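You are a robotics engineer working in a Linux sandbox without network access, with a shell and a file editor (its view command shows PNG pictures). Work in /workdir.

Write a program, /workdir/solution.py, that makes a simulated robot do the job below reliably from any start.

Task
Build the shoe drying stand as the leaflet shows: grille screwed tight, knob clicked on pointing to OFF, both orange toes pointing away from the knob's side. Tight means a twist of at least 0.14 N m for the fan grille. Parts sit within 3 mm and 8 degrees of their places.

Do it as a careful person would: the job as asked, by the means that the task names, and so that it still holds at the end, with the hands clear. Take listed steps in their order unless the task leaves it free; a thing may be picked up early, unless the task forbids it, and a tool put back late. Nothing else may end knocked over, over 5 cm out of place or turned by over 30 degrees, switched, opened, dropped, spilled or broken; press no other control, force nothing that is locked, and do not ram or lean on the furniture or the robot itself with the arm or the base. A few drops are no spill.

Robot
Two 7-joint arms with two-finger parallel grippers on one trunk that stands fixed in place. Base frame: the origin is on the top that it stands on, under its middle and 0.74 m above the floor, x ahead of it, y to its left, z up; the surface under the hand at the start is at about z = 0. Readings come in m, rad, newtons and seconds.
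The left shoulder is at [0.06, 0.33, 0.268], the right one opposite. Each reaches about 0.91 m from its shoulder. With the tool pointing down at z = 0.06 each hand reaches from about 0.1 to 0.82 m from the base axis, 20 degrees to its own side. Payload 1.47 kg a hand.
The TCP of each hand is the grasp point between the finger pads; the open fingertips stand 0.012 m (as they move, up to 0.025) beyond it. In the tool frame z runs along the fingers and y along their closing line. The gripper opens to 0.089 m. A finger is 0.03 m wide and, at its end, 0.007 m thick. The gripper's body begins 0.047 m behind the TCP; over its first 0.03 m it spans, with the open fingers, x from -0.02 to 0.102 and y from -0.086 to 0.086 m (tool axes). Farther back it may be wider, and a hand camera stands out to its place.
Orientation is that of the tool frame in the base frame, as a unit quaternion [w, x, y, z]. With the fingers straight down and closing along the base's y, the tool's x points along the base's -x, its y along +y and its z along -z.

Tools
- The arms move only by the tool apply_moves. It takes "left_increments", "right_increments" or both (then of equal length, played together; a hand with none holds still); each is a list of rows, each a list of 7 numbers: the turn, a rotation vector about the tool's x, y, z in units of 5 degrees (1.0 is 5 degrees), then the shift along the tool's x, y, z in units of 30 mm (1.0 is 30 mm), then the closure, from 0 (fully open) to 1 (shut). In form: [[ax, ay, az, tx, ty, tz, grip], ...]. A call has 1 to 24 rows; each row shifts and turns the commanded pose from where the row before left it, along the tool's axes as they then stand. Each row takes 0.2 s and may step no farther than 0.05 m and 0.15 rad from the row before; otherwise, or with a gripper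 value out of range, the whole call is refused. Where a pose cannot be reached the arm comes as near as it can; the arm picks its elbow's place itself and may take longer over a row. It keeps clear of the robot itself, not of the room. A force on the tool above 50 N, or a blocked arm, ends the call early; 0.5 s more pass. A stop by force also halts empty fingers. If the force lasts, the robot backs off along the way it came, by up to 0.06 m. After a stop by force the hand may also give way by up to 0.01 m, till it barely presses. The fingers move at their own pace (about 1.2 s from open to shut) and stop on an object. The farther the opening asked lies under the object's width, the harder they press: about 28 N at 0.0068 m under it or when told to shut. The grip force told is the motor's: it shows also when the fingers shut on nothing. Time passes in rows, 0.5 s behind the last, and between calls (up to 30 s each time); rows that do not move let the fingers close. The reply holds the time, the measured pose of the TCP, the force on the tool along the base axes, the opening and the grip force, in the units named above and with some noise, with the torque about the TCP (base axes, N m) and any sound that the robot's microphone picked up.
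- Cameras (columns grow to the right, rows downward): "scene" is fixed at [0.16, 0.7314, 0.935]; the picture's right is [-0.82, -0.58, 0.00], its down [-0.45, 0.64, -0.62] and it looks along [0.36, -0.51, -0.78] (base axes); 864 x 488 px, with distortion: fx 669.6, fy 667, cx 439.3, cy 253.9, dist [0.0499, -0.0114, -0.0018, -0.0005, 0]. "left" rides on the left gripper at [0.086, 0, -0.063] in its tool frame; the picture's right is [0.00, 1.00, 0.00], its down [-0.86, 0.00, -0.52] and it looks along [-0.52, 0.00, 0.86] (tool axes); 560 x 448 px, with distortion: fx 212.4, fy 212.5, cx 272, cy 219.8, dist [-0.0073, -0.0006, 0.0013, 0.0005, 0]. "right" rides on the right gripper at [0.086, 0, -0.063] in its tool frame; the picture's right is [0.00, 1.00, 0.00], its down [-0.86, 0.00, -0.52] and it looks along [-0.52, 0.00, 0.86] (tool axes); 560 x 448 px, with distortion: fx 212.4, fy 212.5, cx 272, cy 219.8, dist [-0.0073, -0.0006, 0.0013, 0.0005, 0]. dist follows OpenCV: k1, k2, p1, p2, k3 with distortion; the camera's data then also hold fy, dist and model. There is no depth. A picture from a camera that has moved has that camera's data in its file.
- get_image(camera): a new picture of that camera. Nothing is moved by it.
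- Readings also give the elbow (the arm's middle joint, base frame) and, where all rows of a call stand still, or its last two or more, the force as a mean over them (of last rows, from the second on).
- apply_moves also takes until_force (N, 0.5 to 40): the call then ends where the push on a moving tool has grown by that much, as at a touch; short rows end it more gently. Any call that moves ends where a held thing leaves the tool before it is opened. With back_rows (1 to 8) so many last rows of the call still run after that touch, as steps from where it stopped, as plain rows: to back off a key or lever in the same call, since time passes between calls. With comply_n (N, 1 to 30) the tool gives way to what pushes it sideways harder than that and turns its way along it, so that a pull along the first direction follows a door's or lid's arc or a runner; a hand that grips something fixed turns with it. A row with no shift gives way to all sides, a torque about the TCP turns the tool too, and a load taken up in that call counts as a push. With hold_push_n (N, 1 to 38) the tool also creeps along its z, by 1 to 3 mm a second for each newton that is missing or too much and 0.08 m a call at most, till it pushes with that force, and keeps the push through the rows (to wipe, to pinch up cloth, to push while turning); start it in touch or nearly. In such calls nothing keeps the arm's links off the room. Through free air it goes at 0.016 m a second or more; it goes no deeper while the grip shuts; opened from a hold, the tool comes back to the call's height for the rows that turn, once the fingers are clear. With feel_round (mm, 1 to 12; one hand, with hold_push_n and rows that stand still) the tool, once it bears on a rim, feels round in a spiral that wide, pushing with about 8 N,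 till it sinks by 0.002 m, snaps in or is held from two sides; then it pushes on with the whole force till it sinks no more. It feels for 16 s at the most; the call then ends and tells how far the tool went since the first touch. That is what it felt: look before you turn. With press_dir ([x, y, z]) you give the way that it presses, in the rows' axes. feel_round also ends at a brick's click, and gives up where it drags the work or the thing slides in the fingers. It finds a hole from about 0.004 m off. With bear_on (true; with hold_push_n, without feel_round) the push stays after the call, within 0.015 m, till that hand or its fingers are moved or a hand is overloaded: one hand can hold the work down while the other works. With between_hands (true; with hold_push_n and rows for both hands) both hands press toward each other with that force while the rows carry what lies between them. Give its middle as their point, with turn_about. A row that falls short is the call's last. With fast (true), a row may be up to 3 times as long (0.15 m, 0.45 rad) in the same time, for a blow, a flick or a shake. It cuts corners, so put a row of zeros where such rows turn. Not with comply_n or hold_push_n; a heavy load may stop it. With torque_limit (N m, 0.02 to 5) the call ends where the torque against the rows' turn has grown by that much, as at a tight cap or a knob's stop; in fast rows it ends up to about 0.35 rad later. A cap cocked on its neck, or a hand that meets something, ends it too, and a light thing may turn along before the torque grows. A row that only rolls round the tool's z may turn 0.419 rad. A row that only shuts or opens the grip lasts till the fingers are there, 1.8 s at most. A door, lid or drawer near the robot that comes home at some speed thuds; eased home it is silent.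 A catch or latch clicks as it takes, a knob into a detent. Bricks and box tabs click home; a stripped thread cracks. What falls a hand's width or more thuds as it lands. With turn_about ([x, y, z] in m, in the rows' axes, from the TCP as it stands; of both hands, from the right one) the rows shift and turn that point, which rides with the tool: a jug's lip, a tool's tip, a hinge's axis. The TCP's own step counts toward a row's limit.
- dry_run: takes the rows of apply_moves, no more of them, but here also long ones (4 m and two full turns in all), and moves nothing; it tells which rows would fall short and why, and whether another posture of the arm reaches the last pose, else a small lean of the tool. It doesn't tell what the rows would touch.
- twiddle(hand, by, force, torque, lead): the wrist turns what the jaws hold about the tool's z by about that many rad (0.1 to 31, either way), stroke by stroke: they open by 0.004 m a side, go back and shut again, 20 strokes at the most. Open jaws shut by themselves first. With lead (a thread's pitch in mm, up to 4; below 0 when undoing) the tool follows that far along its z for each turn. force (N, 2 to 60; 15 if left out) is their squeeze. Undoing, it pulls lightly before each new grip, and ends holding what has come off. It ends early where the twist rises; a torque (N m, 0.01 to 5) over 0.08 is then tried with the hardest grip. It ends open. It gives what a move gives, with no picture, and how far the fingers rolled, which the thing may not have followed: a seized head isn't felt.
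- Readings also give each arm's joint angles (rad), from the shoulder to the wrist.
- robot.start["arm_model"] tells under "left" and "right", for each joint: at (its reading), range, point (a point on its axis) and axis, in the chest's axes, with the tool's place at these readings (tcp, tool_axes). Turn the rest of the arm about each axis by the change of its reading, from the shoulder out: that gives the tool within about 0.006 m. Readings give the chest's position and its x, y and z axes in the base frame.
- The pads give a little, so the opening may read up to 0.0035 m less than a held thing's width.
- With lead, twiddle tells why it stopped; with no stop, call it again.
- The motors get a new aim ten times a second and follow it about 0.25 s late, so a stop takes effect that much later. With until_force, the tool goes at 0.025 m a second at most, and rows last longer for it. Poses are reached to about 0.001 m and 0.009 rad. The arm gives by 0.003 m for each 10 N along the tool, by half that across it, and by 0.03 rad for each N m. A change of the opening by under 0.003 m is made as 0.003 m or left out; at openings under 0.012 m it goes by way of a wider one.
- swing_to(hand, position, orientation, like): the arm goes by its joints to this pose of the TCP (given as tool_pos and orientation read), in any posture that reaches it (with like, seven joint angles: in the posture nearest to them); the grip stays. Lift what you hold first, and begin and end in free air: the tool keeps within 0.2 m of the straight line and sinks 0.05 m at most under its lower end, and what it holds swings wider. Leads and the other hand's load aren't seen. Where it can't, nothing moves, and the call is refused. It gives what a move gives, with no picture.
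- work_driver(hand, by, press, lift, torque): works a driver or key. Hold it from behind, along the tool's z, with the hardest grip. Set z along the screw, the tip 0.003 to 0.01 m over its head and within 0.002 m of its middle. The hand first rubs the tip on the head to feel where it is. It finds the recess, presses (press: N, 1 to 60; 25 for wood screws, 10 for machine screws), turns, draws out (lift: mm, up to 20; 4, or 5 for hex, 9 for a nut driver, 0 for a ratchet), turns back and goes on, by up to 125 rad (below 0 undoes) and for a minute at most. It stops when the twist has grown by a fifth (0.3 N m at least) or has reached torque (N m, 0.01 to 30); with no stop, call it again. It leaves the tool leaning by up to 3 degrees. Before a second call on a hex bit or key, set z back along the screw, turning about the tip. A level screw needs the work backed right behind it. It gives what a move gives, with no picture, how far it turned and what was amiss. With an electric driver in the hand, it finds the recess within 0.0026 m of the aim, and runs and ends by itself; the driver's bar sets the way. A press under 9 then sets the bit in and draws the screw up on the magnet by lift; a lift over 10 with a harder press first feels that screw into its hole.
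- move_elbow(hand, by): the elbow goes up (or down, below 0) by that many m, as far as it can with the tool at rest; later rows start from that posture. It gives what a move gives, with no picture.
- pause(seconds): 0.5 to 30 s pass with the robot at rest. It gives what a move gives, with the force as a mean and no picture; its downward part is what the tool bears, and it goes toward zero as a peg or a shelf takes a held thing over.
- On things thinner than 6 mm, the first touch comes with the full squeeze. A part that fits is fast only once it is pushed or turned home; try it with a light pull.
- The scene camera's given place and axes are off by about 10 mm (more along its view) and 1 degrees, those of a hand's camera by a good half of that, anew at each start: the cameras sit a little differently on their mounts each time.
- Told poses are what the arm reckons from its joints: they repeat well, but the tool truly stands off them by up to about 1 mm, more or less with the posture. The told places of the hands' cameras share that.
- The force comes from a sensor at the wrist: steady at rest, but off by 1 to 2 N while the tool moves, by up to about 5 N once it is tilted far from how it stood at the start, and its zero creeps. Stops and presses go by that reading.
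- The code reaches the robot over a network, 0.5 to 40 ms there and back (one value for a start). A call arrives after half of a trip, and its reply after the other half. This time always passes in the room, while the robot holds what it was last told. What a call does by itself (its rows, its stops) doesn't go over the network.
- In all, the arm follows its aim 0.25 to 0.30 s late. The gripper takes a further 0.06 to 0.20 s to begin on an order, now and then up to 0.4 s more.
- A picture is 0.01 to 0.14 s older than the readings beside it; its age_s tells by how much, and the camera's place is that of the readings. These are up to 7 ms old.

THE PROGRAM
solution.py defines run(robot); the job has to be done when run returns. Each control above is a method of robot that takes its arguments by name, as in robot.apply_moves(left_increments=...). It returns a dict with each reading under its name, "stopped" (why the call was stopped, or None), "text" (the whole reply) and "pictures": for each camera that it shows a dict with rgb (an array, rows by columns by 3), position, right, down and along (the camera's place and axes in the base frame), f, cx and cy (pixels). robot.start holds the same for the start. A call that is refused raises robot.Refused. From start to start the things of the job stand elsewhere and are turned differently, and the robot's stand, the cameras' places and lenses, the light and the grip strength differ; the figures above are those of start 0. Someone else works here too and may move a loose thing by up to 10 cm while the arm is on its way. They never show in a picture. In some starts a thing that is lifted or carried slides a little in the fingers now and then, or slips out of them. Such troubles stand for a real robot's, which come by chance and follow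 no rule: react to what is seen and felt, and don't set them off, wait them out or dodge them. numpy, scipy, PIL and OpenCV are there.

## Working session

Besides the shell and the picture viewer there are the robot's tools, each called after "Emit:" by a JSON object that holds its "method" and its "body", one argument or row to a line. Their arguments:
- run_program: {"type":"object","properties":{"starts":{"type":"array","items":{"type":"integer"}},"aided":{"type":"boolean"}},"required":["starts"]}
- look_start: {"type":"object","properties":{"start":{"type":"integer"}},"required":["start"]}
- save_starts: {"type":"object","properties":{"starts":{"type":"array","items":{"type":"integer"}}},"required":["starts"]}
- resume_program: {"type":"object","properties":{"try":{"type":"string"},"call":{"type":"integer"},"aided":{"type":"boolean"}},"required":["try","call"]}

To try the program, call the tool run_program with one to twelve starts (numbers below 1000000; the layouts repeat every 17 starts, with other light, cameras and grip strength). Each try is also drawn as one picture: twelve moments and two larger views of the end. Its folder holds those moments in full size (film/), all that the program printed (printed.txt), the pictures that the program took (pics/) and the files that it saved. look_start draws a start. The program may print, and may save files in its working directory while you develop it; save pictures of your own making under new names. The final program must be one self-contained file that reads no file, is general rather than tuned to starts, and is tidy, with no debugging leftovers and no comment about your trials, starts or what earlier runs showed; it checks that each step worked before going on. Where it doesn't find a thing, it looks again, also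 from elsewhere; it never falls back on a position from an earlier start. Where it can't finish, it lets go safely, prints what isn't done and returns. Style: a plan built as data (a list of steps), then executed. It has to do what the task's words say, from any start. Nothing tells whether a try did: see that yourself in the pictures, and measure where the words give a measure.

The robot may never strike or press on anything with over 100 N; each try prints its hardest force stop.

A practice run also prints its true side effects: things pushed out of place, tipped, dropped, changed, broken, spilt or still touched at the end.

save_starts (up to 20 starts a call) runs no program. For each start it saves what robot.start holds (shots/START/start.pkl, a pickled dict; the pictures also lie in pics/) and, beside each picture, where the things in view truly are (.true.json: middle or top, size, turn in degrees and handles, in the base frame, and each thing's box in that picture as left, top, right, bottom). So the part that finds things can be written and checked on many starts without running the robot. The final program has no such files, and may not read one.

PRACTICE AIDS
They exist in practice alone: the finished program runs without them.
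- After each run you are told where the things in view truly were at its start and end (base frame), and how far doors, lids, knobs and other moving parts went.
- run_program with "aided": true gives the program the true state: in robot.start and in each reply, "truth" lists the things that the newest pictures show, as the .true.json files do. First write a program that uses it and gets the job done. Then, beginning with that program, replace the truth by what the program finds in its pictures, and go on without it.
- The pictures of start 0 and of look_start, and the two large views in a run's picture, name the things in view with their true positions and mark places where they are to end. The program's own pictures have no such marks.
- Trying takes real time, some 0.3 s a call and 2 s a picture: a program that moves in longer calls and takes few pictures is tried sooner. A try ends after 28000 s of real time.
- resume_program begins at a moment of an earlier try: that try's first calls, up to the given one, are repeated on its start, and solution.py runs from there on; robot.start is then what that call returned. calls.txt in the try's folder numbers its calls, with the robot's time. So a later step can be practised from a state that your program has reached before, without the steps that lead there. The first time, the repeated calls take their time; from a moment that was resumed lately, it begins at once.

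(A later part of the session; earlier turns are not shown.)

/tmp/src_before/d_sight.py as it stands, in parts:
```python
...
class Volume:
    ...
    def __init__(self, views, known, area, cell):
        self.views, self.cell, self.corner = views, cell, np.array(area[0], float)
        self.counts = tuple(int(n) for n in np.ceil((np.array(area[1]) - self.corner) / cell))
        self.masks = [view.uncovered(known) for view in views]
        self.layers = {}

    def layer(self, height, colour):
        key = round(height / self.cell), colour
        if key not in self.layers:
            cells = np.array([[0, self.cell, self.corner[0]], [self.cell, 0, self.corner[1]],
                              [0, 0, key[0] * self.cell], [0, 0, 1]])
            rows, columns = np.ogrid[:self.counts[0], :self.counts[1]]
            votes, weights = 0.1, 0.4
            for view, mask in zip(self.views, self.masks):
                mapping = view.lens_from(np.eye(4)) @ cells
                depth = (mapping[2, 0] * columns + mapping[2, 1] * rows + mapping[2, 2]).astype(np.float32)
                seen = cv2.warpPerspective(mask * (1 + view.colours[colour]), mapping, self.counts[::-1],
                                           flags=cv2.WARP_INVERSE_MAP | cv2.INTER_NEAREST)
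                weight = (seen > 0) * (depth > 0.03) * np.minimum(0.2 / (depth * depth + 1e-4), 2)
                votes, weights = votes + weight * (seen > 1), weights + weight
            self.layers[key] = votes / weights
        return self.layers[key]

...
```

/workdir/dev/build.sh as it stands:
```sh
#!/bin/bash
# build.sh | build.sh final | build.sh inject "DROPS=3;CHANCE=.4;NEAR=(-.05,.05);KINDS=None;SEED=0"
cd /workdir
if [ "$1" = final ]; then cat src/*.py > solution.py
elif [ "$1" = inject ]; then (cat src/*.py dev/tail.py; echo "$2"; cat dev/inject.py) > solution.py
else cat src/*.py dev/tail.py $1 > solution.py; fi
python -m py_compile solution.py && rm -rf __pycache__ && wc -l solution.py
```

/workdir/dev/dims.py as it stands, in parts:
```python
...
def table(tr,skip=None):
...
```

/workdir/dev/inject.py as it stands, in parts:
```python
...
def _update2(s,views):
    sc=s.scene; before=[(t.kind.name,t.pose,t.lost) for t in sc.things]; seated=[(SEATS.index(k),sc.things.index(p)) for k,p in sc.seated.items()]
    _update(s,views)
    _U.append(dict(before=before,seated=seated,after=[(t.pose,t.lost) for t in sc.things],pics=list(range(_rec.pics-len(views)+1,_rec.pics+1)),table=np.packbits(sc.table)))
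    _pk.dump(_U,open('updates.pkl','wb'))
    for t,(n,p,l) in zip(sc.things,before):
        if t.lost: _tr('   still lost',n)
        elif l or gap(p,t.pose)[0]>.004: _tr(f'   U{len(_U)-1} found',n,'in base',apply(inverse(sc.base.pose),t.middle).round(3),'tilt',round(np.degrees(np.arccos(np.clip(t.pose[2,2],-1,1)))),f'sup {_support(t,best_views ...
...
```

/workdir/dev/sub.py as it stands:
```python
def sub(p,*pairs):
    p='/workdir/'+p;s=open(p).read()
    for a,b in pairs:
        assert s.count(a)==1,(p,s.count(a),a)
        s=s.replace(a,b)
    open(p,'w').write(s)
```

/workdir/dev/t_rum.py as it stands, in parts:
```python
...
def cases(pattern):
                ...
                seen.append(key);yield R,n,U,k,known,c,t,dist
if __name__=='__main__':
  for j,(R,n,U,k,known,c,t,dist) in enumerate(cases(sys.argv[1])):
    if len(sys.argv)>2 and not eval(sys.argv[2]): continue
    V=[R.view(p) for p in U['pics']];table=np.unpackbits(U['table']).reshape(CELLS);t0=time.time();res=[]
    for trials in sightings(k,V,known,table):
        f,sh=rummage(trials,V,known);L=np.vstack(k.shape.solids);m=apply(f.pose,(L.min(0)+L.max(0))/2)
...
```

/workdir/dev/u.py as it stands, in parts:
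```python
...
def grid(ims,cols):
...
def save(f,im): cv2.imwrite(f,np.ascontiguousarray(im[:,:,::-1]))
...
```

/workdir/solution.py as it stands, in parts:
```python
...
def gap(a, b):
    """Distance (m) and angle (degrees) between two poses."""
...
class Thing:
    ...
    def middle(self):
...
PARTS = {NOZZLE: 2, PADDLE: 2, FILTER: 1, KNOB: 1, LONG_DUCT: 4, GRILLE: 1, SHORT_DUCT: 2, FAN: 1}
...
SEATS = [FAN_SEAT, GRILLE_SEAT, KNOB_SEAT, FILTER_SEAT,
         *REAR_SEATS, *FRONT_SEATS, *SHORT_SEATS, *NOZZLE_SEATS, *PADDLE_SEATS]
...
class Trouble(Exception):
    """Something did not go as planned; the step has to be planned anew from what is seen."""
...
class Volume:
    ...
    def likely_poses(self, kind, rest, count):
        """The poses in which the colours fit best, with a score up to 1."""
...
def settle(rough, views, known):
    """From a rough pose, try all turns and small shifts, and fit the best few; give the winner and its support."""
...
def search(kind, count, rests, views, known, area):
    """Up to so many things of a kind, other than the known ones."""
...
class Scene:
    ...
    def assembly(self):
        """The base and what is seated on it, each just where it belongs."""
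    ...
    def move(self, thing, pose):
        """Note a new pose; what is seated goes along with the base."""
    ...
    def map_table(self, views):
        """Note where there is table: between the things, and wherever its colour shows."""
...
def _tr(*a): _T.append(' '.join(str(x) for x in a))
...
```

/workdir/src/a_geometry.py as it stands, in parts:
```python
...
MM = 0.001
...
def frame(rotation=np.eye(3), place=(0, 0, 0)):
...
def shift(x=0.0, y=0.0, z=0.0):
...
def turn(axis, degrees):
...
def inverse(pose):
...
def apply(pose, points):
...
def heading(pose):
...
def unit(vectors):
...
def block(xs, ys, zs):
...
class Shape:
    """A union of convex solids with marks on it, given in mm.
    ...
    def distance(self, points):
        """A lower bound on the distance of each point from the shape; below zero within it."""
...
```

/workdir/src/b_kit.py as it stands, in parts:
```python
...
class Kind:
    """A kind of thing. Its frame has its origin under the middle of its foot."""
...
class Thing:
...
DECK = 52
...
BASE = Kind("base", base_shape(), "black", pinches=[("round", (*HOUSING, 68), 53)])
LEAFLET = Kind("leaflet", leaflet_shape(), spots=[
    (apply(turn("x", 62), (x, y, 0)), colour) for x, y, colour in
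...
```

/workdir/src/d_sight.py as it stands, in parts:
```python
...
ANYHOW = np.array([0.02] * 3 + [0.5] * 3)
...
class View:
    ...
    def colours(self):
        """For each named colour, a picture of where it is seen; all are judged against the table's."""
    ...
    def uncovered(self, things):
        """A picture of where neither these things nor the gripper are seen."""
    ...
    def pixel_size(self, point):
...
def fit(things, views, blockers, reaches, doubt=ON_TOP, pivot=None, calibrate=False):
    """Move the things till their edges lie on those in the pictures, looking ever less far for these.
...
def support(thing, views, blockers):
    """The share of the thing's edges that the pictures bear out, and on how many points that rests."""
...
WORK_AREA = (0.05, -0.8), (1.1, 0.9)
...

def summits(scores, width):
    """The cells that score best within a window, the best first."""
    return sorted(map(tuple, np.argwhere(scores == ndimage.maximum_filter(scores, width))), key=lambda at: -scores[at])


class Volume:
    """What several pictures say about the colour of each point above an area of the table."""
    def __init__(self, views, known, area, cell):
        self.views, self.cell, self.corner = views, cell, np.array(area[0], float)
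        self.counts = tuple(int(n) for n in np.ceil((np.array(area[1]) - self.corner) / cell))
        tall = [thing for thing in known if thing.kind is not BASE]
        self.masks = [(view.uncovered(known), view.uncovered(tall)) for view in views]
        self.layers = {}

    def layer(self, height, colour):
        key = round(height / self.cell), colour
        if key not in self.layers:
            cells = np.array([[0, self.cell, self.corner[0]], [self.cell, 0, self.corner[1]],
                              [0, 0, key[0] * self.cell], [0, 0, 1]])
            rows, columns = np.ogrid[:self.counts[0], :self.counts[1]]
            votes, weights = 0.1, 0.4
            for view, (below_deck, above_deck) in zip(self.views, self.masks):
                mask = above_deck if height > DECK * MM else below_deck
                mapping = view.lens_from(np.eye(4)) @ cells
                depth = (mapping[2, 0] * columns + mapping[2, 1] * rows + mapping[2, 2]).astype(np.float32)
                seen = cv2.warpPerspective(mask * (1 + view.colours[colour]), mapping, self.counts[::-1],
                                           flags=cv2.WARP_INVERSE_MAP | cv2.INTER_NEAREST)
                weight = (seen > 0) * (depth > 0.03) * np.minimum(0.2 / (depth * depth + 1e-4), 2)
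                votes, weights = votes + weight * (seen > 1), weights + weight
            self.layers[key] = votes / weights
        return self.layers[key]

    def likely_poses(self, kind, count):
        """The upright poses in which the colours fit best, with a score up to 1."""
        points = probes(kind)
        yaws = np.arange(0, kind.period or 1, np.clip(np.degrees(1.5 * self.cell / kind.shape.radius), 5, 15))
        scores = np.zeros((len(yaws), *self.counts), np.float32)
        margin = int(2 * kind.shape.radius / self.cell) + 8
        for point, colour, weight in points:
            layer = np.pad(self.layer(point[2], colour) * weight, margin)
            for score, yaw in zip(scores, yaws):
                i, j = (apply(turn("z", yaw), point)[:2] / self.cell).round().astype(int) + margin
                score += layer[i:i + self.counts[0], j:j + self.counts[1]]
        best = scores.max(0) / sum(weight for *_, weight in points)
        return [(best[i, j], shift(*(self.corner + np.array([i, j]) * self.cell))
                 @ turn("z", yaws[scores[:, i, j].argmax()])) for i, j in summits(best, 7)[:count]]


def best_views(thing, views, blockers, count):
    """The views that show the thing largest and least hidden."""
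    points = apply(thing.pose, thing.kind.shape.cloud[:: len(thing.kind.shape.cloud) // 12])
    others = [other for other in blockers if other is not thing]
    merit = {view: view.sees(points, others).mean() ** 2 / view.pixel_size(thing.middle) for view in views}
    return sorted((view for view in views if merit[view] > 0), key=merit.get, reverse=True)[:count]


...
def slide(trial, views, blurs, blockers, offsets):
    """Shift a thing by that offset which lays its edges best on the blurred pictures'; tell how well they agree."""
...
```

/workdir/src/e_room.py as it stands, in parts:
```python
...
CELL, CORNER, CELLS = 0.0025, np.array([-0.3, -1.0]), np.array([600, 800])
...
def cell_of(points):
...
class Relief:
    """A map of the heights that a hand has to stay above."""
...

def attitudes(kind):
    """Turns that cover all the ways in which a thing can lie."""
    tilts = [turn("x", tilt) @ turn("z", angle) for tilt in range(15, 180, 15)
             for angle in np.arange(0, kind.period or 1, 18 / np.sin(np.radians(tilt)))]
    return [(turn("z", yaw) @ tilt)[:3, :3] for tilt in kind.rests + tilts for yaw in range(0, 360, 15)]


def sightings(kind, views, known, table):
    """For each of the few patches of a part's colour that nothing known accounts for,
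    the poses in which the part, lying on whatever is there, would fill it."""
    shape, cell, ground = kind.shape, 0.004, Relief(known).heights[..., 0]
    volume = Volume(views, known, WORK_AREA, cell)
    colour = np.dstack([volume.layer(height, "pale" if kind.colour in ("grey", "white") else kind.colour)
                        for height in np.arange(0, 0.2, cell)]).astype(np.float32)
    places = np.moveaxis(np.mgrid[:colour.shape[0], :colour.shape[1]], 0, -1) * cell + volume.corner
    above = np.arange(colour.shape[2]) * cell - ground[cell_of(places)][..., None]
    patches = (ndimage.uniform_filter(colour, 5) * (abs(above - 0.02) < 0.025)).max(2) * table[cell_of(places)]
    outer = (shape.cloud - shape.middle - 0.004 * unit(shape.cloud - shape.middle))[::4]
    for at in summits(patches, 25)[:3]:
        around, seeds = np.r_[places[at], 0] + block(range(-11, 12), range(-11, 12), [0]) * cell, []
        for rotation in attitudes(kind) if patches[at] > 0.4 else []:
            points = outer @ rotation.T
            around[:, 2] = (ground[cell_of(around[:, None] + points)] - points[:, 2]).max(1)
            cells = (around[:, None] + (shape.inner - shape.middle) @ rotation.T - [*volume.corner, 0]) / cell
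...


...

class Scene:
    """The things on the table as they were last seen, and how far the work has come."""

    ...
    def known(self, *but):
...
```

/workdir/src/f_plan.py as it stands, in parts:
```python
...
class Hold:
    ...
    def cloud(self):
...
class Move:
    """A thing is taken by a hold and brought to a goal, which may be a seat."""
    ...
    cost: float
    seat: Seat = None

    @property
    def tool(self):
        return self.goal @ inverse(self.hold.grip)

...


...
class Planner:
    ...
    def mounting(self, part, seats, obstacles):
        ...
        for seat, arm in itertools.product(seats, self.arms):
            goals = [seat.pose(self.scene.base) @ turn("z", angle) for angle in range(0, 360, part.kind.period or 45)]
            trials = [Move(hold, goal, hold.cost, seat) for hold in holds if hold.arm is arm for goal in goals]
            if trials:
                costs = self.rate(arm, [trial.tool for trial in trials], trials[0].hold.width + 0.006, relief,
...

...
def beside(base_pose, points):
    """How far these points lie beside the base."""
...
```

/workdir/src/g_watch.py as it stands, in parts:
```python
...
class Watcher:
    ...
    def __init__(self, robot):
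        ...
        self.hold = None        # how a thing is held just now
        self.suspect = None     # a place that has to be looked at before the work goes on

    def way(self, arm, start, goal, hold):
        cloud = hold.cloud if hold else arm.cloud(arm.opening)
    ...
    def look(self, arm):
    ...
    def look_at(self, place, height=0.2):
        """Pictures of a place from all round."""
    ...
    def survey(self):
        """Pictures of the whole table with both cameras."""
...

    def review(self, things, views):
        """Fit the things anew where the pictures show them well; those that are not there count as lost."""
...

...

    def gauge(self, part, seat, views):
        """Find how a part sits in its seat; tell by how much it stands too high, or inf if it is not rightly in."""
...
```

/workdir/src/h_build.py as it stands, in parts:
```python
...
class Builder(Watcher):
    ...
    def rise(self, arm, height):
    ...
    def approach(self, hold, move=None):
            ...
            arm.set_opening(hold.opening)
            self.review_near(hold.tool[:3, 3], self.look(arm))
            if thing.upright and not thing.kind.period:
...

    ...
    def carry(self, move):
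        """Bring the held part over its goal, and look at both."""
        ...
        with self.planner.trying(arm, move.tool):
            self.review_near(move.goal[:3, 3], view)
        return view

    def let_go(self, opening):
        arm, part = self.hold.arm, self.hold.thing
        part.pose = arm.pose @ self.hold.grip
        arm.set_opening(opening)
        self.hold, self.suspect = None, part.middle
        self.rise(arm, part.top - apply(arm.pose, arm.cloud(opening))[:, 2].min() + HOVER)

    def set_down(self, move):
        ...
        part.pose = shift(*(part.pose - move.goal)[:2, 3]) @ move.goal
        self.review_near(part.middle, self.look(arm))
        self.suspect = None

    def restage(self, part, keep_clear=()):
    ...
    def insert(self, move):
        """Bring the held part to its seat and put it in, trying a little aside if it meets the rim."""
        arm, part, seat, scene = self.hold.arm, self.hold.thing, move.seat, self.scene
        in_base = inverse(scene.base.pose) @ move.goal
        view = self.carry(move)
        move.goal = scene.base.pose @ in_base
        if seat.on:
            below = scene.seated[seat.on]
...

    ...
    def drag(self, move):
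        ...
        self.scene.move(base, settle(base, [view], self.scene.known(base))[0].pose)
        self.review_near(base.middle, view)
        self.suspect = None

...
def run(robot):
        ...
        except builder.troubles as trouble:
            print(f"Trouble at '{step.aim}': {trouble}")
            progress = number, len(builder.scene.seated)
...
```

View /workdir/pics/a.jpg

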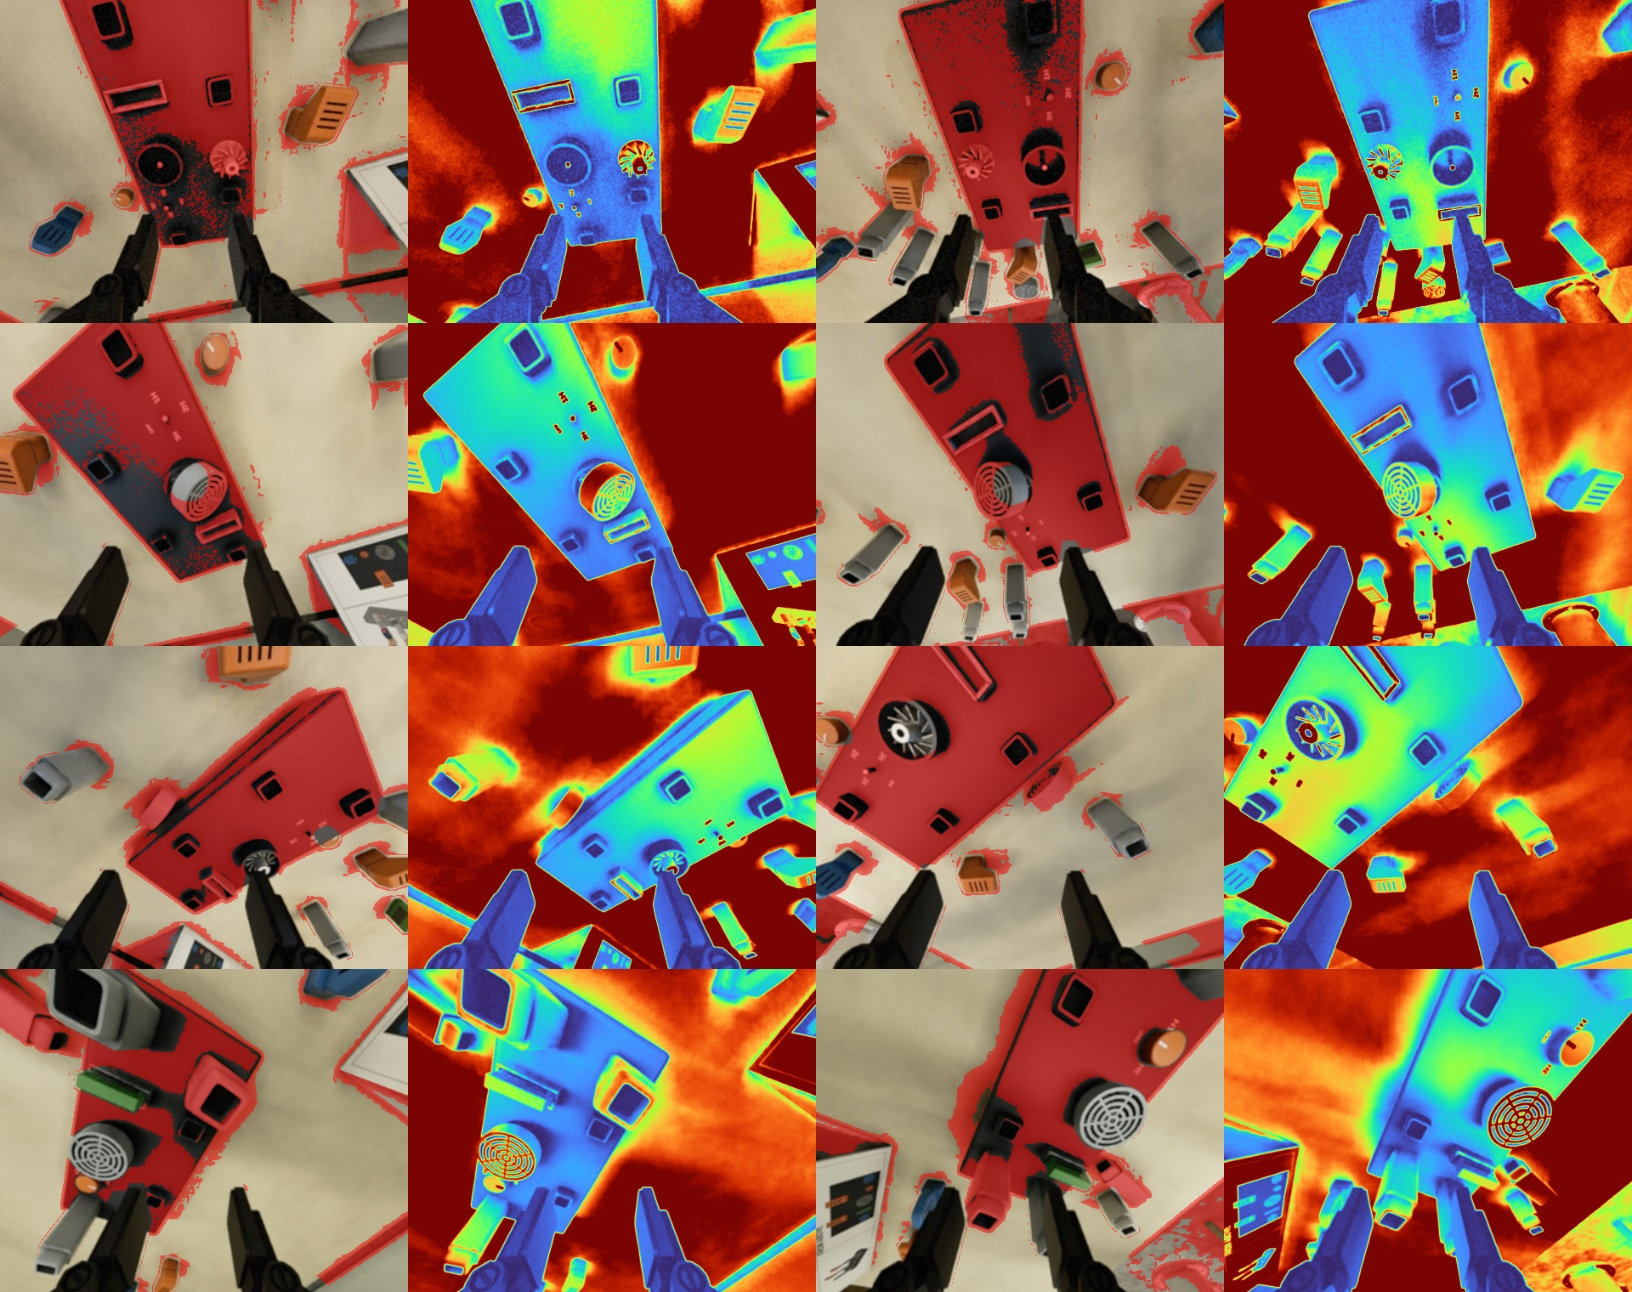

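```bash
cd /workdir && python - <<'EOF'
import sys;sys.path.insert(0,'dev')
from sub import sub
sub('src/d_sight.py',
('''        tall = [thing for thing in known if thing.kind is not BASE]
        self.masks = [(view.uncovered(known), view.uncovered(tall)) for view in views]
''','''        self.masks = [view.uncovered(known) for view in views]
'''),
('''            for view, (below_deck, above_deck) in zip(self.views, self.masks):
                mask = above_deck if height > DECK * MM else below_deck
''','''            for view, mask in zip(self.views, self.masks):
'''),
('''                seen = cv2.warpPerspective(mask * (1 + view.colours[colour]), mapping, self.counts[::-1],
''','''                seen = cv2.warpPerspective(self.paint(view, mask, height, colour), mapping, self.counts[::-1],
'''),
('''    def layer(self, height, colour):
''','''    def paint(self, view, mask, height, colour):
        """A picture that is 2 where the colour is seen, 1 where it is not, and 0 where the view is blocked."""
        return mask * (1 + view.colours[colour])

    def layer(self, height, colour):
'''),
('''def best_views(''','''class DeckVolume(Volume):
    """A volume that reaches over the deck too. The glossy deck is as grey as some parts, but it has no edges."""

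    def __init__(self, views, known, base, cell):
        super().__init__(views, known, WORK_AREA, cell)
        self.decks, self.edgy = {}, {}
        on_deck = [Thing(FITTINGS, base.pose)] + [thing for thing in known if thing is not base]
        for view in views:
            deck = view.uncovered(on_deck) & (1 - view.uncovered([Thing(BARE_DECK, base.pose)]))
            slopes = cv2.morphologyEx(cv2.GaussianBlur(view.channels[..., 0], (0, 0), 1), cv2.MORPH_GRADIENT, disc(1))
            edges = (slopes > 14) & cv2.erode(deck, disc(4))
            self.decks[view], self.edgy[view] = deck, cv2.erode(cv2.dilate(edges, disc(24)), disc(18))

    def paint(self, view, mask, height, colour):
        deck = self.decks[view] * (1 + (self.edgy[view] if colour == "pale" else view.colours[colour]))
        return np.maximum(super().paint(view, mask, height, colour), deck * (height > DECK * MM))


def disc(radius):
    return cv2.getStructuringElement(cv2.MORPH_ELLIPSE, (2 * radius + 1,) * 2)


def best_views('''),
('''def summits(scores, width):
    """The cells that score best within a window, the best first."""
    return sorted(map(tuple, np.argwhere(scores == ndimage.maximum_filter(scores, width))), key=lambda at: -scores[at])
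''','''def summits(scores, count, apart):
    """So many cells that score best, each some cells apart from the others."""
    scores, (rows, columns) = scores.copy(), np.indices(scores.shape)
    for _ in range(count):
        i, j = np.unravel_index(scores.argmax(), scores.shape)
        scores[np.hypot(rows - i, columns - j) < apart] = 0
        yield i, j
'''),
('summits(best, 7)[:count]]','summits(best * (best == ndimage.maximum_filter(best, 7)), count, 4)]'))
sub('src/b_kit.py',('''LEAFLET = Kind(''','''BARE_DECK = Kind("deck", Shape([block((-154, 154), (-74, 74), (DECK - 1, DECK))]))
FITTINGS = Kind("fittings on the deck", Shape([solid / MM for solid in BASE.shape.solids[1:]]))
LEAFLET = Kind('''))
sub('src/e_room.py',('def sightings(kind, views, known, table):','def sightings(kind, views, known, base, table):'),
('volume = Volume(views, known, WORK_AREA, cell)\n    colour = np.dstack','volume = DeckVolume(views, known, base, cell)\n    colour = np.dstack'),
('''    patches = (ndimage.uniform_filter(colour, 5) * (abs(above - 0.02) < 0.025)).max(2) * table[cell_of(places)]
''','''    patches = (ndimage.gaussian_filter(colour, 2.5) * (abs(above - 0.02) < 0.025)).max(2) * table[cell_of(places)]
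'''),('summits(patches, 25)[:3]','summits(patches, 4, 12)'),('patches[at] > 0.4','patches[at] > 0.3'))
sub('dev/t_rum.py',('sightings(k,V,known,table)','sightings(k,V,known,known[0],table)'))
EOF
sed -i 's/^        self.decks, self.edgy = {}, {}/        self.decks, self.edgy = {}, {}/' src/d_sight.py
(timeout 560 python dev/t_rum.py '020*' 'j%2==0' > /tmp/r0.txt 2>&1 & timeout 560 python dev/t_rum.py '020*' 'j%2==1' > /tmp/r1.txt 2>&1; wait); sort -n /tmp/r0.txt /tmp/r1.txt | cut -c1-170
```

```text
0 020_start11 U0 fan wheel z=0.069 d=0.04 8s | 0.49 e=1 t=0/0 | 0.23 e=227 t=123/0 | 0.44 e=502 t=29/0 | 0.54 e=453 t=29/0
1 020_start12 U0 fan wheel z=0.026 d=0.06 9s | 0.21 e=448 t=123/36 | 0.49 e=2 t=32/36 | 0.21 e=448 t=123/36 | 0.37 e=438 t=18/36
2 020_start12 U2 fan wheel z=0.026 d=0.02 8s | 0.38 e=424 t=38/36 | 0.40 e=3 t=38/36 | 0.29 e=666 t=22/36 | 0.33 e=413 t=30/36
3 020_start12 U5 fan wheel z=0.026 d=0.25 8s | 0.31 e=492 t=51/36 | 0.38 e=418 t=52/36 | 0.30 e=424 t=50/36 | 0.29 e=426 t=45/36
4 020_start12 U8 grille z=0.08 d=0.01 9s | 0.46 e=426 t=28/42 | 0.46 e=426 t=28/42 | 0.43 e=423 t=150/42 | 0.44 e=456 t=154/42
5 020_start12 U10 grille z=0.011 d=0.00 10s | 0.56 e=8 t=176/180 | 0.47 e=396 t=148/180 | 0.48 e=401 t=148/180 | 0.41 e=415 t=32/180
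6 020_start12 U11 grille z=0.011 d=0.00 10s | 0.46 e=2 t=143/0 | 0.40 e=401 t=149/0 | 0.49 e=443 t=30/0 | 0.49 e=443 t=30/0
7 020_start12 U12 grille z=0.03 d=0.05 10s | 0.50 e=0 t=90/90 | 0.37 e=343 t=109/90 | 0.32 e=389 t=40/90 | 0.52 e=483 t=151/90
8 020_start12 U16 grille z=0.03 d=0.32 3s | 0.83 e=4 t=90/90
9 020_start13 U1 fan wheel z=0.017 d=0.13 3s | 0.64 e=1 t=0/0
10 020_start13 U2 grille z=0.011 d=0.13 4s | 0.61 e=1 t=180/180
11 020_start13 U3 long duct z=0.017 d=0.11 26s | 0.52 e=0 t=90/90 | 0.52 e=0 t=90/90 | 0.49 e=262 t=90/90 | 0.57 e=433 t=88/90
12 020_start13 U4 long duct z=0.1 d=0.06 24s | 0.57 e=1 t=90/90 | 0.43 e=197 t=104/90 | 0.57 e=1 t=90/90 | 0.43 e=197 t=104/90
13 020_start13 U6 long duct z=0.017 d=0.31 6s | 0.65 e=2 t=90/90
14 020_start13 U8 long duct z=0.017 d=0.24 7s | 0.72 e=1 t=90/90
15 020_start13 U38 long duct z=0.017 d=0.00 7s | 0.61 e=0 t=90/90
16 020_start13 U42 long duct z=0.017 d=0.06 7s | 0.60 e=0 t=90/90
17 020_start13 U43 long duct z=0.017 d=0.32 6s | 0.82 e=1 t=90/90
18 020_start14 U1 grille z=0.011 d=0.08 12s | 0.57 e=8 t=171/180 | 0.36 e=186 t=134/180 | 0.36 e=186 t=134/180 | 0.41 e=212 t=45/180
19 020_start14 U2 grille z=0.03 d=0.00 3s | 0.71 e=0 t=90/90
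```

```bash
cd /workdir && python - <<'EOF'
import sys;sys.path.insert(0,'dev')
from sub import sub
s=open('src/d_sight.py').read()
a=s.index("class DeckVolume(");b=s.index("def best_views(")
s=s[:a]+s[b:]
open('src/d_sight.py','w').write(s)
s=open('src/e_room.py').read()
a=s.index("def attitudes(");b=s.index("class Scene:")
s=s[:a]+s[b:]
open('src/e_room.py','w').write(s)
open('src/e_rummage.py','w').write('''

# ---------------------------------------------------------------- finding a part that has fallen

def disc(radius):
    return cv2.getStructuringElement(cv2.MORPH_ELLIPSE, (2 * radius + 1,) * 2)


def come_to_rest(thing):
    """The thing put just into one of its rests on the table or the deck, if it is that near to one; else None."""
    for rest, level in itertools.product(thing.kind.rests, (0, DECK * MM)):
        poses = [shift(z=level) @ rest @ turn("z", angle) for angle in range(0, 360, thing.kind.period or 3)]
        pose = max(poses, key=lambda pose: pose[2, :3] @ thing.pose[2, :3])
        pose = turn("z", heading(thing.pose @ inverse(pose))) @ pose
        offset = thing.middle - apply(pose, thing.kind.shape.middle)
        if pose[2, :3] @ thing.pose[2, :3] > 0.98 and abs(offset[2]) < 0.01:
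            return Thing(thing.kind, shift(*offset[:2]) @ pose)
    return None


class Rummage(Volume):
    """The search for a part that may lie anyhow, on the table, on the base or against something."""

    def __init__(self, kind, views, scene):
        self.kind, self.known, self.table = kind, scene.known(), scene.table
        super().__init__(views, self.known, WORK_AREA, 0.004)
        self.ground = Relief(self.known).heights[..., 0]
        colour = "pale" if kind.colour in ("grey", "white") else kind.colour
        self.decks = {view: self.paint_deck(view, scene.base.pose, scene.known(scene.base), colour) for view in views}
        self.colour = np.dstack([self.layer(height, colour) for height in np.arange(0, 0.2, self.cell)])

    @staticmethod
    def paint_deck(view, base_pose, others, colour):
        """The glossy deck is as pale as some parts, so on it these are told by their edges."""
        deck = 1 - view.uncovered([Thing(BARE_DECK, base_pose)])
        bare = view.uncovered([Thing(FITTINGS, base_pose), *others])
        slopes = cv2.morphologyEx(cv2.GaussianBlur(view.channels[..., 0], (0, 0), 1), cv2.MORPH_GRADIENT, disc(1))
        edgy = cv2.erode(cv2.dilate((slopes > 14) & cv2.erode(deck & bare, disc(4)), disc(24)), disc(18))
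        shown = edgy if colour == "pale" else view.colours[colour] & view.uncovered(others)
        return deck * view.uncovered([other for other in others if other.top > 0.1]) * (1 + shown)

    def paint(self, view, mask, height, colour):
        return np.maximum(super().paint(view, mask, height, colour), self.decks[view] * (height > DECK * MM))

    def patches(self):
        """The places near the cameras where most of the part's colour is left over."""
        places = np.moveaxis(np.indices(self.counts), 0, -1) * self.cell + self.corner
        above = np.arange(self.colour.shape[2]) * self.cell - self.ground[cell_of(places)][..., None]
        scores = (ndimage.gaussian_filter(self.colour, 2.5) * (abs(above - 0.01) < 0.035)).max(2)
        near = sum(np.linalg.norm(places - view.pose[:2, 3], axis=2) < 0.3 for view in self.views) > 1
        scores *= near * self.table[cell_of(places)]
        return [np.r_[places[at], 0] for at in summits(scores, 4, 12) if scores[at] > 0.3]

    def lay(self, rotation, place):
        """The part turned so, and laid on whatever is there where the colours fit best; and how well they do."""
        shape = self.kind.shape
        outer = (shape.cloud[::4] - shape.middle) @ rotation.T
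        outer -= 0.004 * unit(outer)
        places = place + block(range(-11, 12), range(-11, 12), [0]) * self.cell
        places[:, 2] = (self.ground[cell_of(places[:, None] + outer)] - outer[:, 2]).max(1)
        inner = places[:, None] + (shape.inner - shape.middle) @ rotation.T - [*self.corner, 0]
        scores = ndimage.map_coordinates(self.colour, inner.T / self.cell, order=0).mean(0)
        return Thing(self.kind, frame(rotation, places[scores.argmax()]) @ shift(*-shape.middle)), scores.max()

    def merit(self, thing, views):
        """How many more of its edge points are borne out than would be by chance, and the share that is."""
        share, count = support(thing, views, self.known)
        points = apply(thing.pose, self.kind.shape.inner)
        depths = np.min([other.kind.shape.distance(apply(inverse(other.pose), points)) for other in self.known], axis=0)
        depths = np.minimum(depths, points[:, 2])
        return (share - 0.3 - (depths < 0).mean() / 2 - 10 * max(depths.min() - 0.012, 0)) * count, share

    def explain(self, place):
        """The poses that might account for a patch, each with its merit and support."""
        kind = self.kind
        tilts = kind.rests + [turn("x", tilt) @ turn("z", angle) for tilt in range(15, 180, 15)
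                              for angle in np.arange(0, kind.period or 1, 18 / np.sin(np.radians(tilt)))]
        laid = [self.lay((turn("z", yaw) @ tilt)[:3, :3], place) for tilt in tilts for yaw in range(0, 360, 15)]
        likeliest, best = max(laid, key=lambda entry: entry[1])
        views = best_views(likeliest, self.views, self.known, 4)
        if len(views) < 2:
            return
        blurs = [max(1, round(0.003 / view.pixel_size(likeliest.middle))) for view in views]
        offsets = block(range(-3, 4), range(-3, 4), (-1, 0, 1)) * 0.003
        near = [other for other in self.known if np.linalg.norm(other.middle - place) < other.kind.shape.radius + 0.12]
        scores = np.reshape([slide(trial, views, blurs, near, offsets) if score > 0.65 * best else 0
                             for trial, score in laid], (len(tilts), -1))
        scores *= scores == ndimage.maximum_filter1d(scores + 0, 5, mode="wrap")
        for row in range(len(kind.rests)):
            scores[row, np.argsort(scores[row])[-2:]] *= 10
        for index in np.argsort(-scores.ravel())[:min(2 * len(kind.rests) + 10, np.count_nonzero(scores))]:
            trial = laid[index][0]
            rough = come_to_rest(trial)
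            fit([trial], views, near, (8, 6, 5, 4, 3, 2.5), doubt=ANYHOW, pivot=shift(*trial.middle))
            merit, share = self.merit(trial, views)
            yield 0.75 * merit, share, trial
            for resting in filter(None, [rough, come_to_rest(trial)]):
                fit([resting], views, near, (6, 4, 3, 2.5))
                yield *self.merit(resting, views), resting

    def best(self):
        """The part where it most likely is, or None if it is not to be seen."""
        findings = []
        for place in self.patches():
            findings += [finding for finding in self.explain(place) if finding[0] > 30]
            if any(merit > 150 and share > 0.55 for merit, share, _ in findings):
                break
        return max(findings, key=lambda finding: finding[0])[2] if findings else None
''')
s=open('dev/t_rum.py').read()
s=s[:s.index("    V=[R.view(p)")]+'''    V=[R.view(p) for p in U['pics']];t0=time.time();res=[]
    class S:
        table=np.unpackbits(U['table']).reshape(CELLS);base=known[0]
        def known(s,*b): return [x for x in known if x not in b]
    Q=Rummage(k,V,S())
    for place in Q.patches():
        F=sorted(Q.explain(place),key=lambda f:-f[0])
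        if not F: continue
        me,sh,f=F[0];L=np.vstack(k.shape.solids);m=apply(f.pose,(L.min(0)+L.max(0))/2)
        tt=min(c,key=lambda t:np.linalg.norm(m-t['centre']))
        res.append(f"{me:.0f} {sh:.2f} e={np.linalg.norm(m-tt['centre'])*1000:.0f} t={np.degrees(np.arccos(np.clip(f.pose[2,2],-1,1))):.0f}/{tt.get('tilt')}")
        if sh>.55 and me>150: break
    print(j,R.d[-11:],f'U{n}',k.name,f"z={t['centre'][2]} d={dist:.2f} {time.time()-t0:.0f}s |",' | '.join(res),flush=True)
'''
open('dev/t_rum.py','w').write(s)
EOF
cat > dev/rum.sh <<'EOF'
cd /workdir; (timeout 570 python dev/t_rum.py "$1" "j%2==0 and ${2:-1}" > /tmp/r0.txt 2>&1 & timeout 570 python dev/t_rum.py "$1" "j%2==1 and ${2:-1}" > /tmp/r1.txt 2>&1; wait); sort -n /tmp/r0.txt /tmp/r1.txt | cut -c1-190
EOF
bash dev/rum.sh '020*'
```

```text
0 020_start11 U0 fan wheel z=0.069 d=0.04 10s | 50 0.50 e=1 t=0/0 | -1 0.28 e=247 t=104/0 | 2 0.36 e=228 t=59/0 | -32 0.13 e=118 t=87/0
1 020_start12 U0 fan wheel z=0.026 d=0.06 10s | 43 0.49 e=2 t=32/36 | -27 0.17 e=112 t=102/36 | -1 0.28 e=318 t=20/36 | 2 0.33 e=312 t=98/36
2 020_start12 U2 fan wheel z=0.026 d=0.02 10s | 25 0.40 e=3 t=38/36 | -16 0.21 e=109 t=91/36 | -4 0.14 e=241 t=126/36 | 1 0.32 e=324 t=32/36
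3 020_start12 U5 fan wheel z=0.026 d=0.25 8s | -1 0.28 e=494 t=51/36 | 2 0.38 e=418 t=52/36 | -0 0.30 e=424 t=50/36 | -7 0.12 e=102 t=139/36
4 020_start12 U8 grille z=0.08 d=0.01 10s | -32 0.18 e=64 t=119/42 | 1 0.35 e=328 t=140/42 | 6 0.53 e=309 t=95/42
5 020_start12 U10 grille z=0.011 d=0.00 13s | 96 0.39 e=1 t=1/180 | -19 0.19 e=176 t=173/180 | 4 0.48 e=401 t=148/180 | 3 0.37 e=361 t=147/180
6 020_start12 U11 grille z=0.011 d=0.00 4s | 609 0.71 e=0 t=0/0
7 020_start12 U12 grille z=0.03 d=0.05 13s | 81 0.58 e=1 t=90/90 | 0 0.31 e=396 t=41/90 | -18 0.21 e=184 t=138/90 | -25 0.13 e=172 t=93/90
8 020_start12 U16 grille z=0.03 d=0.32 7s | 28 0.82 e=4 t=90/90
9 020_start13 U1 fan wheel z=0.017 d=0.13 8s | 105 0.64 e=1 t=0/0 | -0 0.29 e=332 t=86/0 | -25 0.06 e=193 t=88/0 | -6 0.17 e=387 t=102/0
10 020_start13 U2 grille z=0.011 d=0.13 10s | 84 0.61 e=1 t=180/180 | -29 0.18 e=145 t=99/180
11 020_start13 U3 long duct z=0.017 d=0.11 32s | 89 0.52 e=0 t=90/90 | 89 0.52 e=0 t=90/90 | 19 0.49 e=262 t=90/90 | 89 0.52 e=0 t=90/90
12 020_start13 U4 long duct z=0.1 d=0.06 21s | 43 0.58 e=1 t=90/90 | 43 0.57 e=1 t=90/90 | 207 0.69 e=1 t=0/0
13 020_start13 U6 long duct z=0.017 d=0.31 18s | 25 0.72 e=2 t=90/90
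14 020_start13 U8 long duct z=0.017 d=0.24 29s | 91 0.71 e=1 t=90/90 | 91 0.71 e=1 t=90/90 | 91 0.71 e=1 t=90/90 | 91 0.71 e=1 t=90/90
15 020_start13 U38 long duct z=0.017 d=0.00 32s | 136 0.61 e=0 t=90/90 | 110 0.75 e=1 t=90/90 | 136 0.61 e=0 t=90/90 | 110 0.75 e=1 t=90/90
16 020_start13 U42 long duct z=0.017 d=0.06 32s | 130 0.60 e=0 t=90/90 | 88 0.70 e=1 t=90/90 | 88 0.70 e=1 t=90/90 | 130 0.60 e=0 t=90/90
17 020_start13 U43 long duct z=0.017 d=0.32 23s | 47 0.82 e=1 t=90/90 | 46 0.82 e=1 t=90/90 | 46 0.82 e=1 t=90/90
18 020_start14 U1 grille z=0.011 d=0.08 12s | 114 0.66 e=0 t=180/180 | 6 0.36 e=186 t=134/180 | 6 0.36 e=186 t=134/180 | 6 0.41 e=212 t=45/180
19 020_start14 U2 grille z=0.03 d=0.00 12s | 125 0.72 e=0 t=90/90 | -11 0.21 e=190 t=57/90 | -34 0.15 e=128 t=102/90
```

```bash
cd /workdir && python - <<'EOF'
import sys;sys.path.insert(0,'dev')
from sub import sub
sub('src/e_rummage.py',('''        """How many more of its edge points are borne out than would be by chance, and the share that is."""''','''        """How clearly more of its edges are borne out than would be by chance; less if it is sunk or afloat."""'''),
('* count, share\n','* np.sqrt(count)\n'),
('''            merit, share = self.merit(trial, views)
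            yield 0.75 * merit, share, trial
''','''            yield 0.8 * self.merit(trial, views), trial
'''),('yield *self.merit(resting, views), resting','yield self.merit(resting, views), resting'),
('each with its merit and support.','each with its merit.'),
('''        findings = []
        for place in self.patches():
            findings += [finding for finding in self.explain(place) if finding[0] > 30]
            if any(merit > 150 and share > 0.55 for merit, share, _ in findings):
                break
        return max(findings, key=lambda finding: finding[0])[2] if findings else None
''','''        best, part = 2.2, None
        for place in self.patches():
            if best < 5:
                best, part = max([(best, part), *self.explain(place)], key=lambda finding: finding[0])
        return part
'''))
sub('dev/t_rum.py',('me,sh,f=F[0]','me,f=F[0]'),('{me:.0f} {sh:.2f} e=','{me:.1f} e='),('if sh>.55 and me>150','if me>5'))
EOF
python - <<'EOF'
exec(open('/workdir/dev/t_rum.py').read().split("if __name__")[0])
for j,(R,n,U,k,known,c,t,dist) in enumerate(cases('020_start12')):
    if n==8:
        V=[R.view(p) for p in U['pics']]
        class S:
            table=np.unpackbits(U['table']).reshape(CELLS);base=known[0]
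            def known(s,*b): return [x for x in known if x not in b]
        Q=Rummage(k,V,S());print(Q.patches(),t['centre'])
        ims=[]
        for v in V:
            im=u.gam(v.rgb,.7).copy();m=Q.decks[v];im[m==2]=im[m==2]*.6+np.array([100,0,0]);im[m==1]=im[m==1]*.6+np.array([0,0,100]);ims.append(im[:380,60:500])
        i,j=((np.array(t['centre'][:2])-Q.corner)/.004).round().astype(int);print(Q.colour[i,j,10:30].round(1),Q.ground[cell_of(np.array(t['centre']))])
        u.save('pics/a.jpg',u.grid(ims,4));break
EOF
```

```text
[array([ 0.5 , -0.14,  0.  ]), array([ 0.26, -0.16,  0.  ]), array([ 0.89, -0.02,  0.  ]), array([ 0.26, -0.21,  0.  ])] [0.57, -0.135, 0.08]
[0.2 0.2 0.2 0.2 0.  0.  0.  0.  0.  0.  0.  0.  0.  0.  0.  0.  0.  0.  0.2 0.5] 0.081
```

View /workdir/pics/a.jpg

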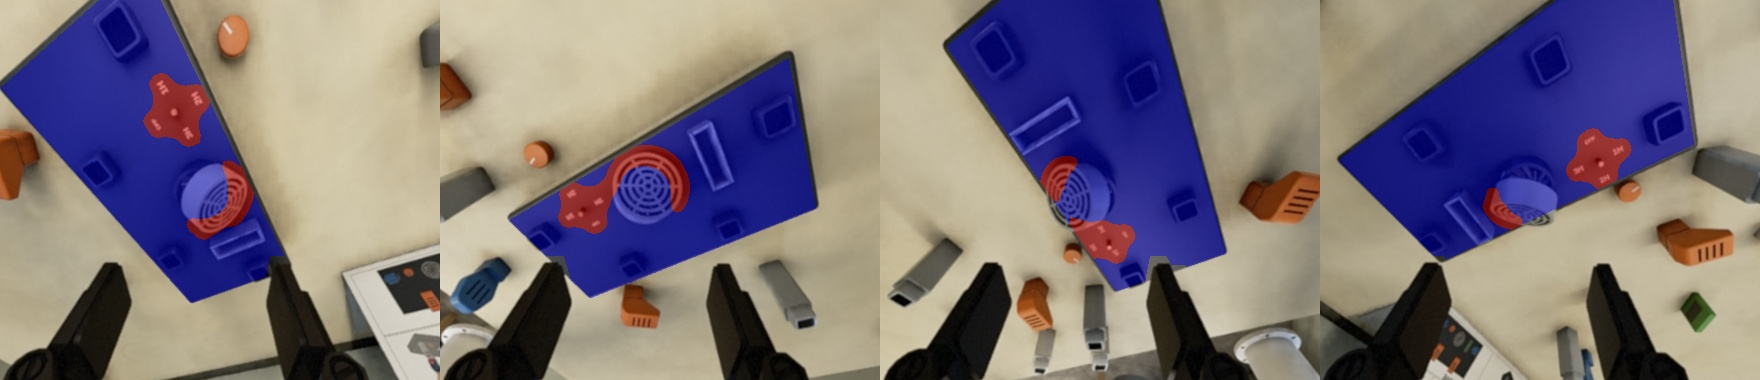

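```bash
cd /workdir && python - <<'EOF'
import sys;sys.path.insert(0,'dev')
from sub import sub
sub('src/e_rummage.py',
('''        shape = self.kind.shape
        outer =''','''        shape = self.kind.shape
        if place[2] > 0:
            return Thing(self.kind, frame(rotation, place) @ shift(*-shape.middle)), 1.0
        outer ='''),
('''        """The part turned so, and laid on whatever is there where the colours fit best; and how well they do."""''',
'''        """The part turned so and laid near a place on whatever is there, and how well the colours fit it.
        A place above the table is taken as it is."""'''),
('''    def best(self):
        """The part where it most likely is, or None if it is not to be seen."""
        best, part = 2.2, None
        for place in self.patches():
            if best < 5:
                best, part = max([(best, part), *self.explain(place)], key=lambda finding: finding[0])
        return part
''','''    def find(self, part):
        """The pose that a part most likely has now, or None if it is not to be seen."""
        unmoved = Thing(part.kind, part.pose)
        views = best_views(unmoved, self.views, self.known, 4)
        fit([unmoved], views, self.known, (6, 4, 3, 2.5))
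        findings = [(2.2, None), (self.merit(unmoved, views), unmoved)]
        for number, place in enumerate(self.patches() + [part.middle] * bool(part.middle[2] > DECK * MM)):
            if number == 0 or max(merit for merit, _ in findings) < 5:
                findings += self.explain(place)
        found = max(findings, key=lambda finding: finding[0])[1]
        return found and found.pose
'''))
s=open('src/g_watch.py').read()
a=s.index("    def review(self");b=s.index("    def gauge(")
s=s[:a]+'''    def review(self, things, views, leeway=0.0):
        """Fit the things anew where the pictures show them well, but ignore shifts within the leeway.
        Those that are not there count as lost."""
        scene = self.scene
        for thing in things:
            if thing is scene.base:
                body, others = scene.assembly(), scene.known(thing, *scene.seated.values())
            else:
                body, others = [Thing(thing.kind, thing.pose)], scene.known(thing)
            shown = best_views(body[0], views, others, 5)
            if shown:
                fit(body, shown, body + others, (8, 6, 4, 3, 2), pivot=shift(*thing.middle))
                shares, counts = np.transpose([support(piece, shown, body + others) for piece in body])
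                if counts.sum() > 50 and shares @ counts / counts.sum() < (0.45 if thing.lost else 0.3):
                    thing.lost = thing.lost or thing not in self.vouched
                elif counts.sum() > 50 and gap(thing.pose, body[0].pose)[0] >= leeway:
                    scene.move(thing, body[0].pose)

    def review_near(self, place, view, aim=None):
        """Make sure that all round a place still stands as it is known; the thing aimed at is located anew."""
        near = [part for part in self.scene.loose if np.linalg.norm((part.middle - place)[:2]) < 0.16
                and not (self.hold and self.hold.thing is part)]
        if beside(self.scene.base.pose, place) < 0.12:
            near.insert(0, self.scene.base)
        for thing in near:
            self.review([thing], [view], leeway=0 if thing is aim else 0.008)
        for thing in near:
            if thing.lost:
                self.suspect = thing.middle
                raise Trouble(f"the {thing.kind.name} is not where it was")

    def find_base(self, views, calibrate):
        seed = Volume(views, [], WORK_AREA, 0.008).likely_poses(BASE, 1)[0][1]
        trial = settle(Thing(BASE, seed), views, [])[0]
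        fit([trial], views, [], (12, 10, 8, 6, 4), calibrate=calibrate)
        trial = settle(trial, views, [])[0]
        fit([trial], views, [], (6, 4, 3, 2.5), calibrate=calibrate)
        if support(trial, views, [])[0] > 0.35:
            self.scene.move(self.scene.base, trial.pose)

    def find_standing(self, kinds, views):
        for kind in kinds:
            lost = [thing for thing in self.scene.lost if thing.kind is kind]
            for thing, found in zip(lost, search(kind, len(lost), views, self.scene.known()) if lost else []):
                self.scene.move(thing, found.pose)

    def find_seated(self, views):
        """Note the parts that have ended up in a seat after all."""
        scene = self.scene
        for seat, part in itertools.product(SEATS, scene.parts):
            free = seat not in scene.seated and part not in scene.seated.values() and seat.kind is part.kind
            near = part.upright and np.linalg.norm((part.pose - seat.pose(scene.base))[:2, 3]) < 0.01
            if free and near and (seat.on is None or seat.on in scene.seated):
                trial = replace(part)
                if self.gauge(trial, seat, views, part) < (seat.proud + 3) * MM:
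                    scene.move(part, trial.pose)
                    scene.seated[seat] = part

    def get_bearings(self):
        """Find everything for the first time, and learn from it how the cameras sit on the hands."""
        scene, views = self.scene, self.survey()
        self.find_base(views, calibrate=True)
        if scene.base.lost:
            raise Trouble("the base is not to be seen")
        for _ in range(2):
            self.find_standing([LEAFLET, *PARTS], views)
            fit(scene.known(scene.leaflet), views, scene.known(), (3, 2.5, 2), calibrate=True)
        scene.map_table(views)

    def update_base(self, views):
        self.review([self.scene.base], views)
        if self.scene.base.lost:
            self.find_base(views, calibrate=False)
        self.find_standing([LEAFLET], views)
        return not self.scene.base.lost

    def update(self, views):
        """Bring the scene up to date from close pictures."""
        scene, doubted = self.scene, {thing: thing.pose for thing in self.scene.lost}
        if self.update_base(views):
            self.review(scene.loose, views, leeway=0.003)
            self.find_seated(views)
            for part in scene.parts:
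                pose = Rummage(part.kind, views, scene).find(part) if part.lost else None
                if pose is not None:
                    scene.move(part, pose)
                    self.find_seated(views)
        self.vouched |= {thing for thing, pose in doubted.items() if gap(pose, thing.pose)[0] < 0.004 and not thing.lost}

    def likely_places(self):
        """Where to look for what is lost: where a survey shows something unaccounted for, then all over."""
        views = self.survey()
        if self.update_base(views):
            for part in self.scene.parts:
                places = Rummage(part.kind, views, self.scene).patches() if part.lost else []
                yield from (place for place in places if part.lost)
        yield from block((0.35, 0.65), (0.4, 0.13, -0.13, -0.4), [0])

    def take_stock(self):
        """Know where everything is, looking first where the last trouble arose."""
        scene = self.scene
        if scene.table is None:
            self.get_bearings()
        if self.suspect is not None:
            for part in scene.loose:
                part.lost = np.linalg.norm(part.middle - self.suspect) < 0.01
            self.update(self.look_at(self.suspect))
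            self.suspect = None
        places = self.likely_places()
        while scene.lost:
            place = next(places, None)
            if place is None:
                raise Trouble(f"the {scene.lost[0].kind.name} is not to be seen")
            self.update(self.look_at(place))

'''+s[b:]
open('src/g_watch.py','w').write(s)
sub('src/g_watch.py',('''        self.suspect = None     # a place that has to be looked at before the work goes on
''','''        self.suspect = None     # a place that has to be looked at before the work goes on
        self.vouched = set()    # things that one picture missed, but that were then found unmoved
'''),
('''                trial = replace(part)
                if self.gauge(trial, seat, views, part) < (seat.proud + 3) * MM:
                    scene.move(part, trial.pose)
                    scene.seated[seat] = part
''','''                before = part.pose, part.lost
                if self.gauge(part, seat, views) < (seat.proud + 3) * MM:
                    scene.seated[seat] = part
                else:
                    part.pose, part.lost = before
'''))
sub('src/h_build.py',
('self.review_near(hold.tool[:3, 3], self.look(arm))','self.review_near(hold.tool[:3, 3], self.look(arm),\n                             aim=self.scene.base if thing in self.scene.seated.values() else thing)'),
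('self.review_near(move.goal[:3, 3], view)','self.review_near(move.goal[:3, 3], view, aim=move.seat and self.scene.base)'),
('''        self.hold, self.suspect = None, part.middle
        self.rise(''','''        self.hold, self.suspect, self.vouched = None, part.middle, set()
        self.rise('''),
('''        arm, part = self.hold.arm, self.hold.thing
        self.carry(move)
''','''        arm, part = self.hold.arm, self.hold.thing
        turned_over = (self.hold.tool @ self.hold.grip)[2, 2] < 0.98
        self.carry(move)
'''),
('''        self.review_near(part.middle, self.look(arm))
        self.suspect = None
''','''        self.suspect = part.middle
        if turned_over:
            self.take_stock()
        else:
            self.review_near(part.middle, self.look(arm), aim=part)
        self.suspect = None
'''),
('self.review_near(base.middle, view)','self.review_near(base.middle, view, aim=base)'),
('''        in_base = inverse(scene.base.pose) @ move.goal
        view = self.carry(move)
        move.goal = scene.base.pose @ in_base
''','''        view = self.carry(move)
        move.goal = seat.pose(scene.base) @ turn("z", move.angle)
'''))
sub('src/f_plan.py',('''    seat: Seat = None

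    @property
    def tool(self):''','''    seat: Seat = None
    angle: float = 0        # by which the thing is turned in the seat

    @property
    def tool(self):'''),
('''            goals = [seat.pose(self.scene.base) @ turn("z", angle) for angle in range(0, 360, part.kind.period or 45)]
            trials = [Move(hold, goal, hold.cost, seat) for hold in holds if hold.arm is arm for goal in goals]
''','''            trials = [Move(hold, seat.pose(self.scene.base) @ turn("z", angle), hold.cost, seat, angle)
                      for hold in holds if hold.arm is arm for angle in range(0, 360, part.kind.period or 45)]
'''))
sub('dev/inject.py',("_tr('   still lost',n)","_tr(f'   U{len(_U)-1} still lost',n)"))
EOF
dev/build.sh inject "DROPS=3;CHANCE=.3;NEAR=(-.05,.06);KINDS=None;SEED=1"; sed -i 's/print(f"Trouble at/print(f"Trouble at/' solution.py
```

```text
2173 solution.py
```

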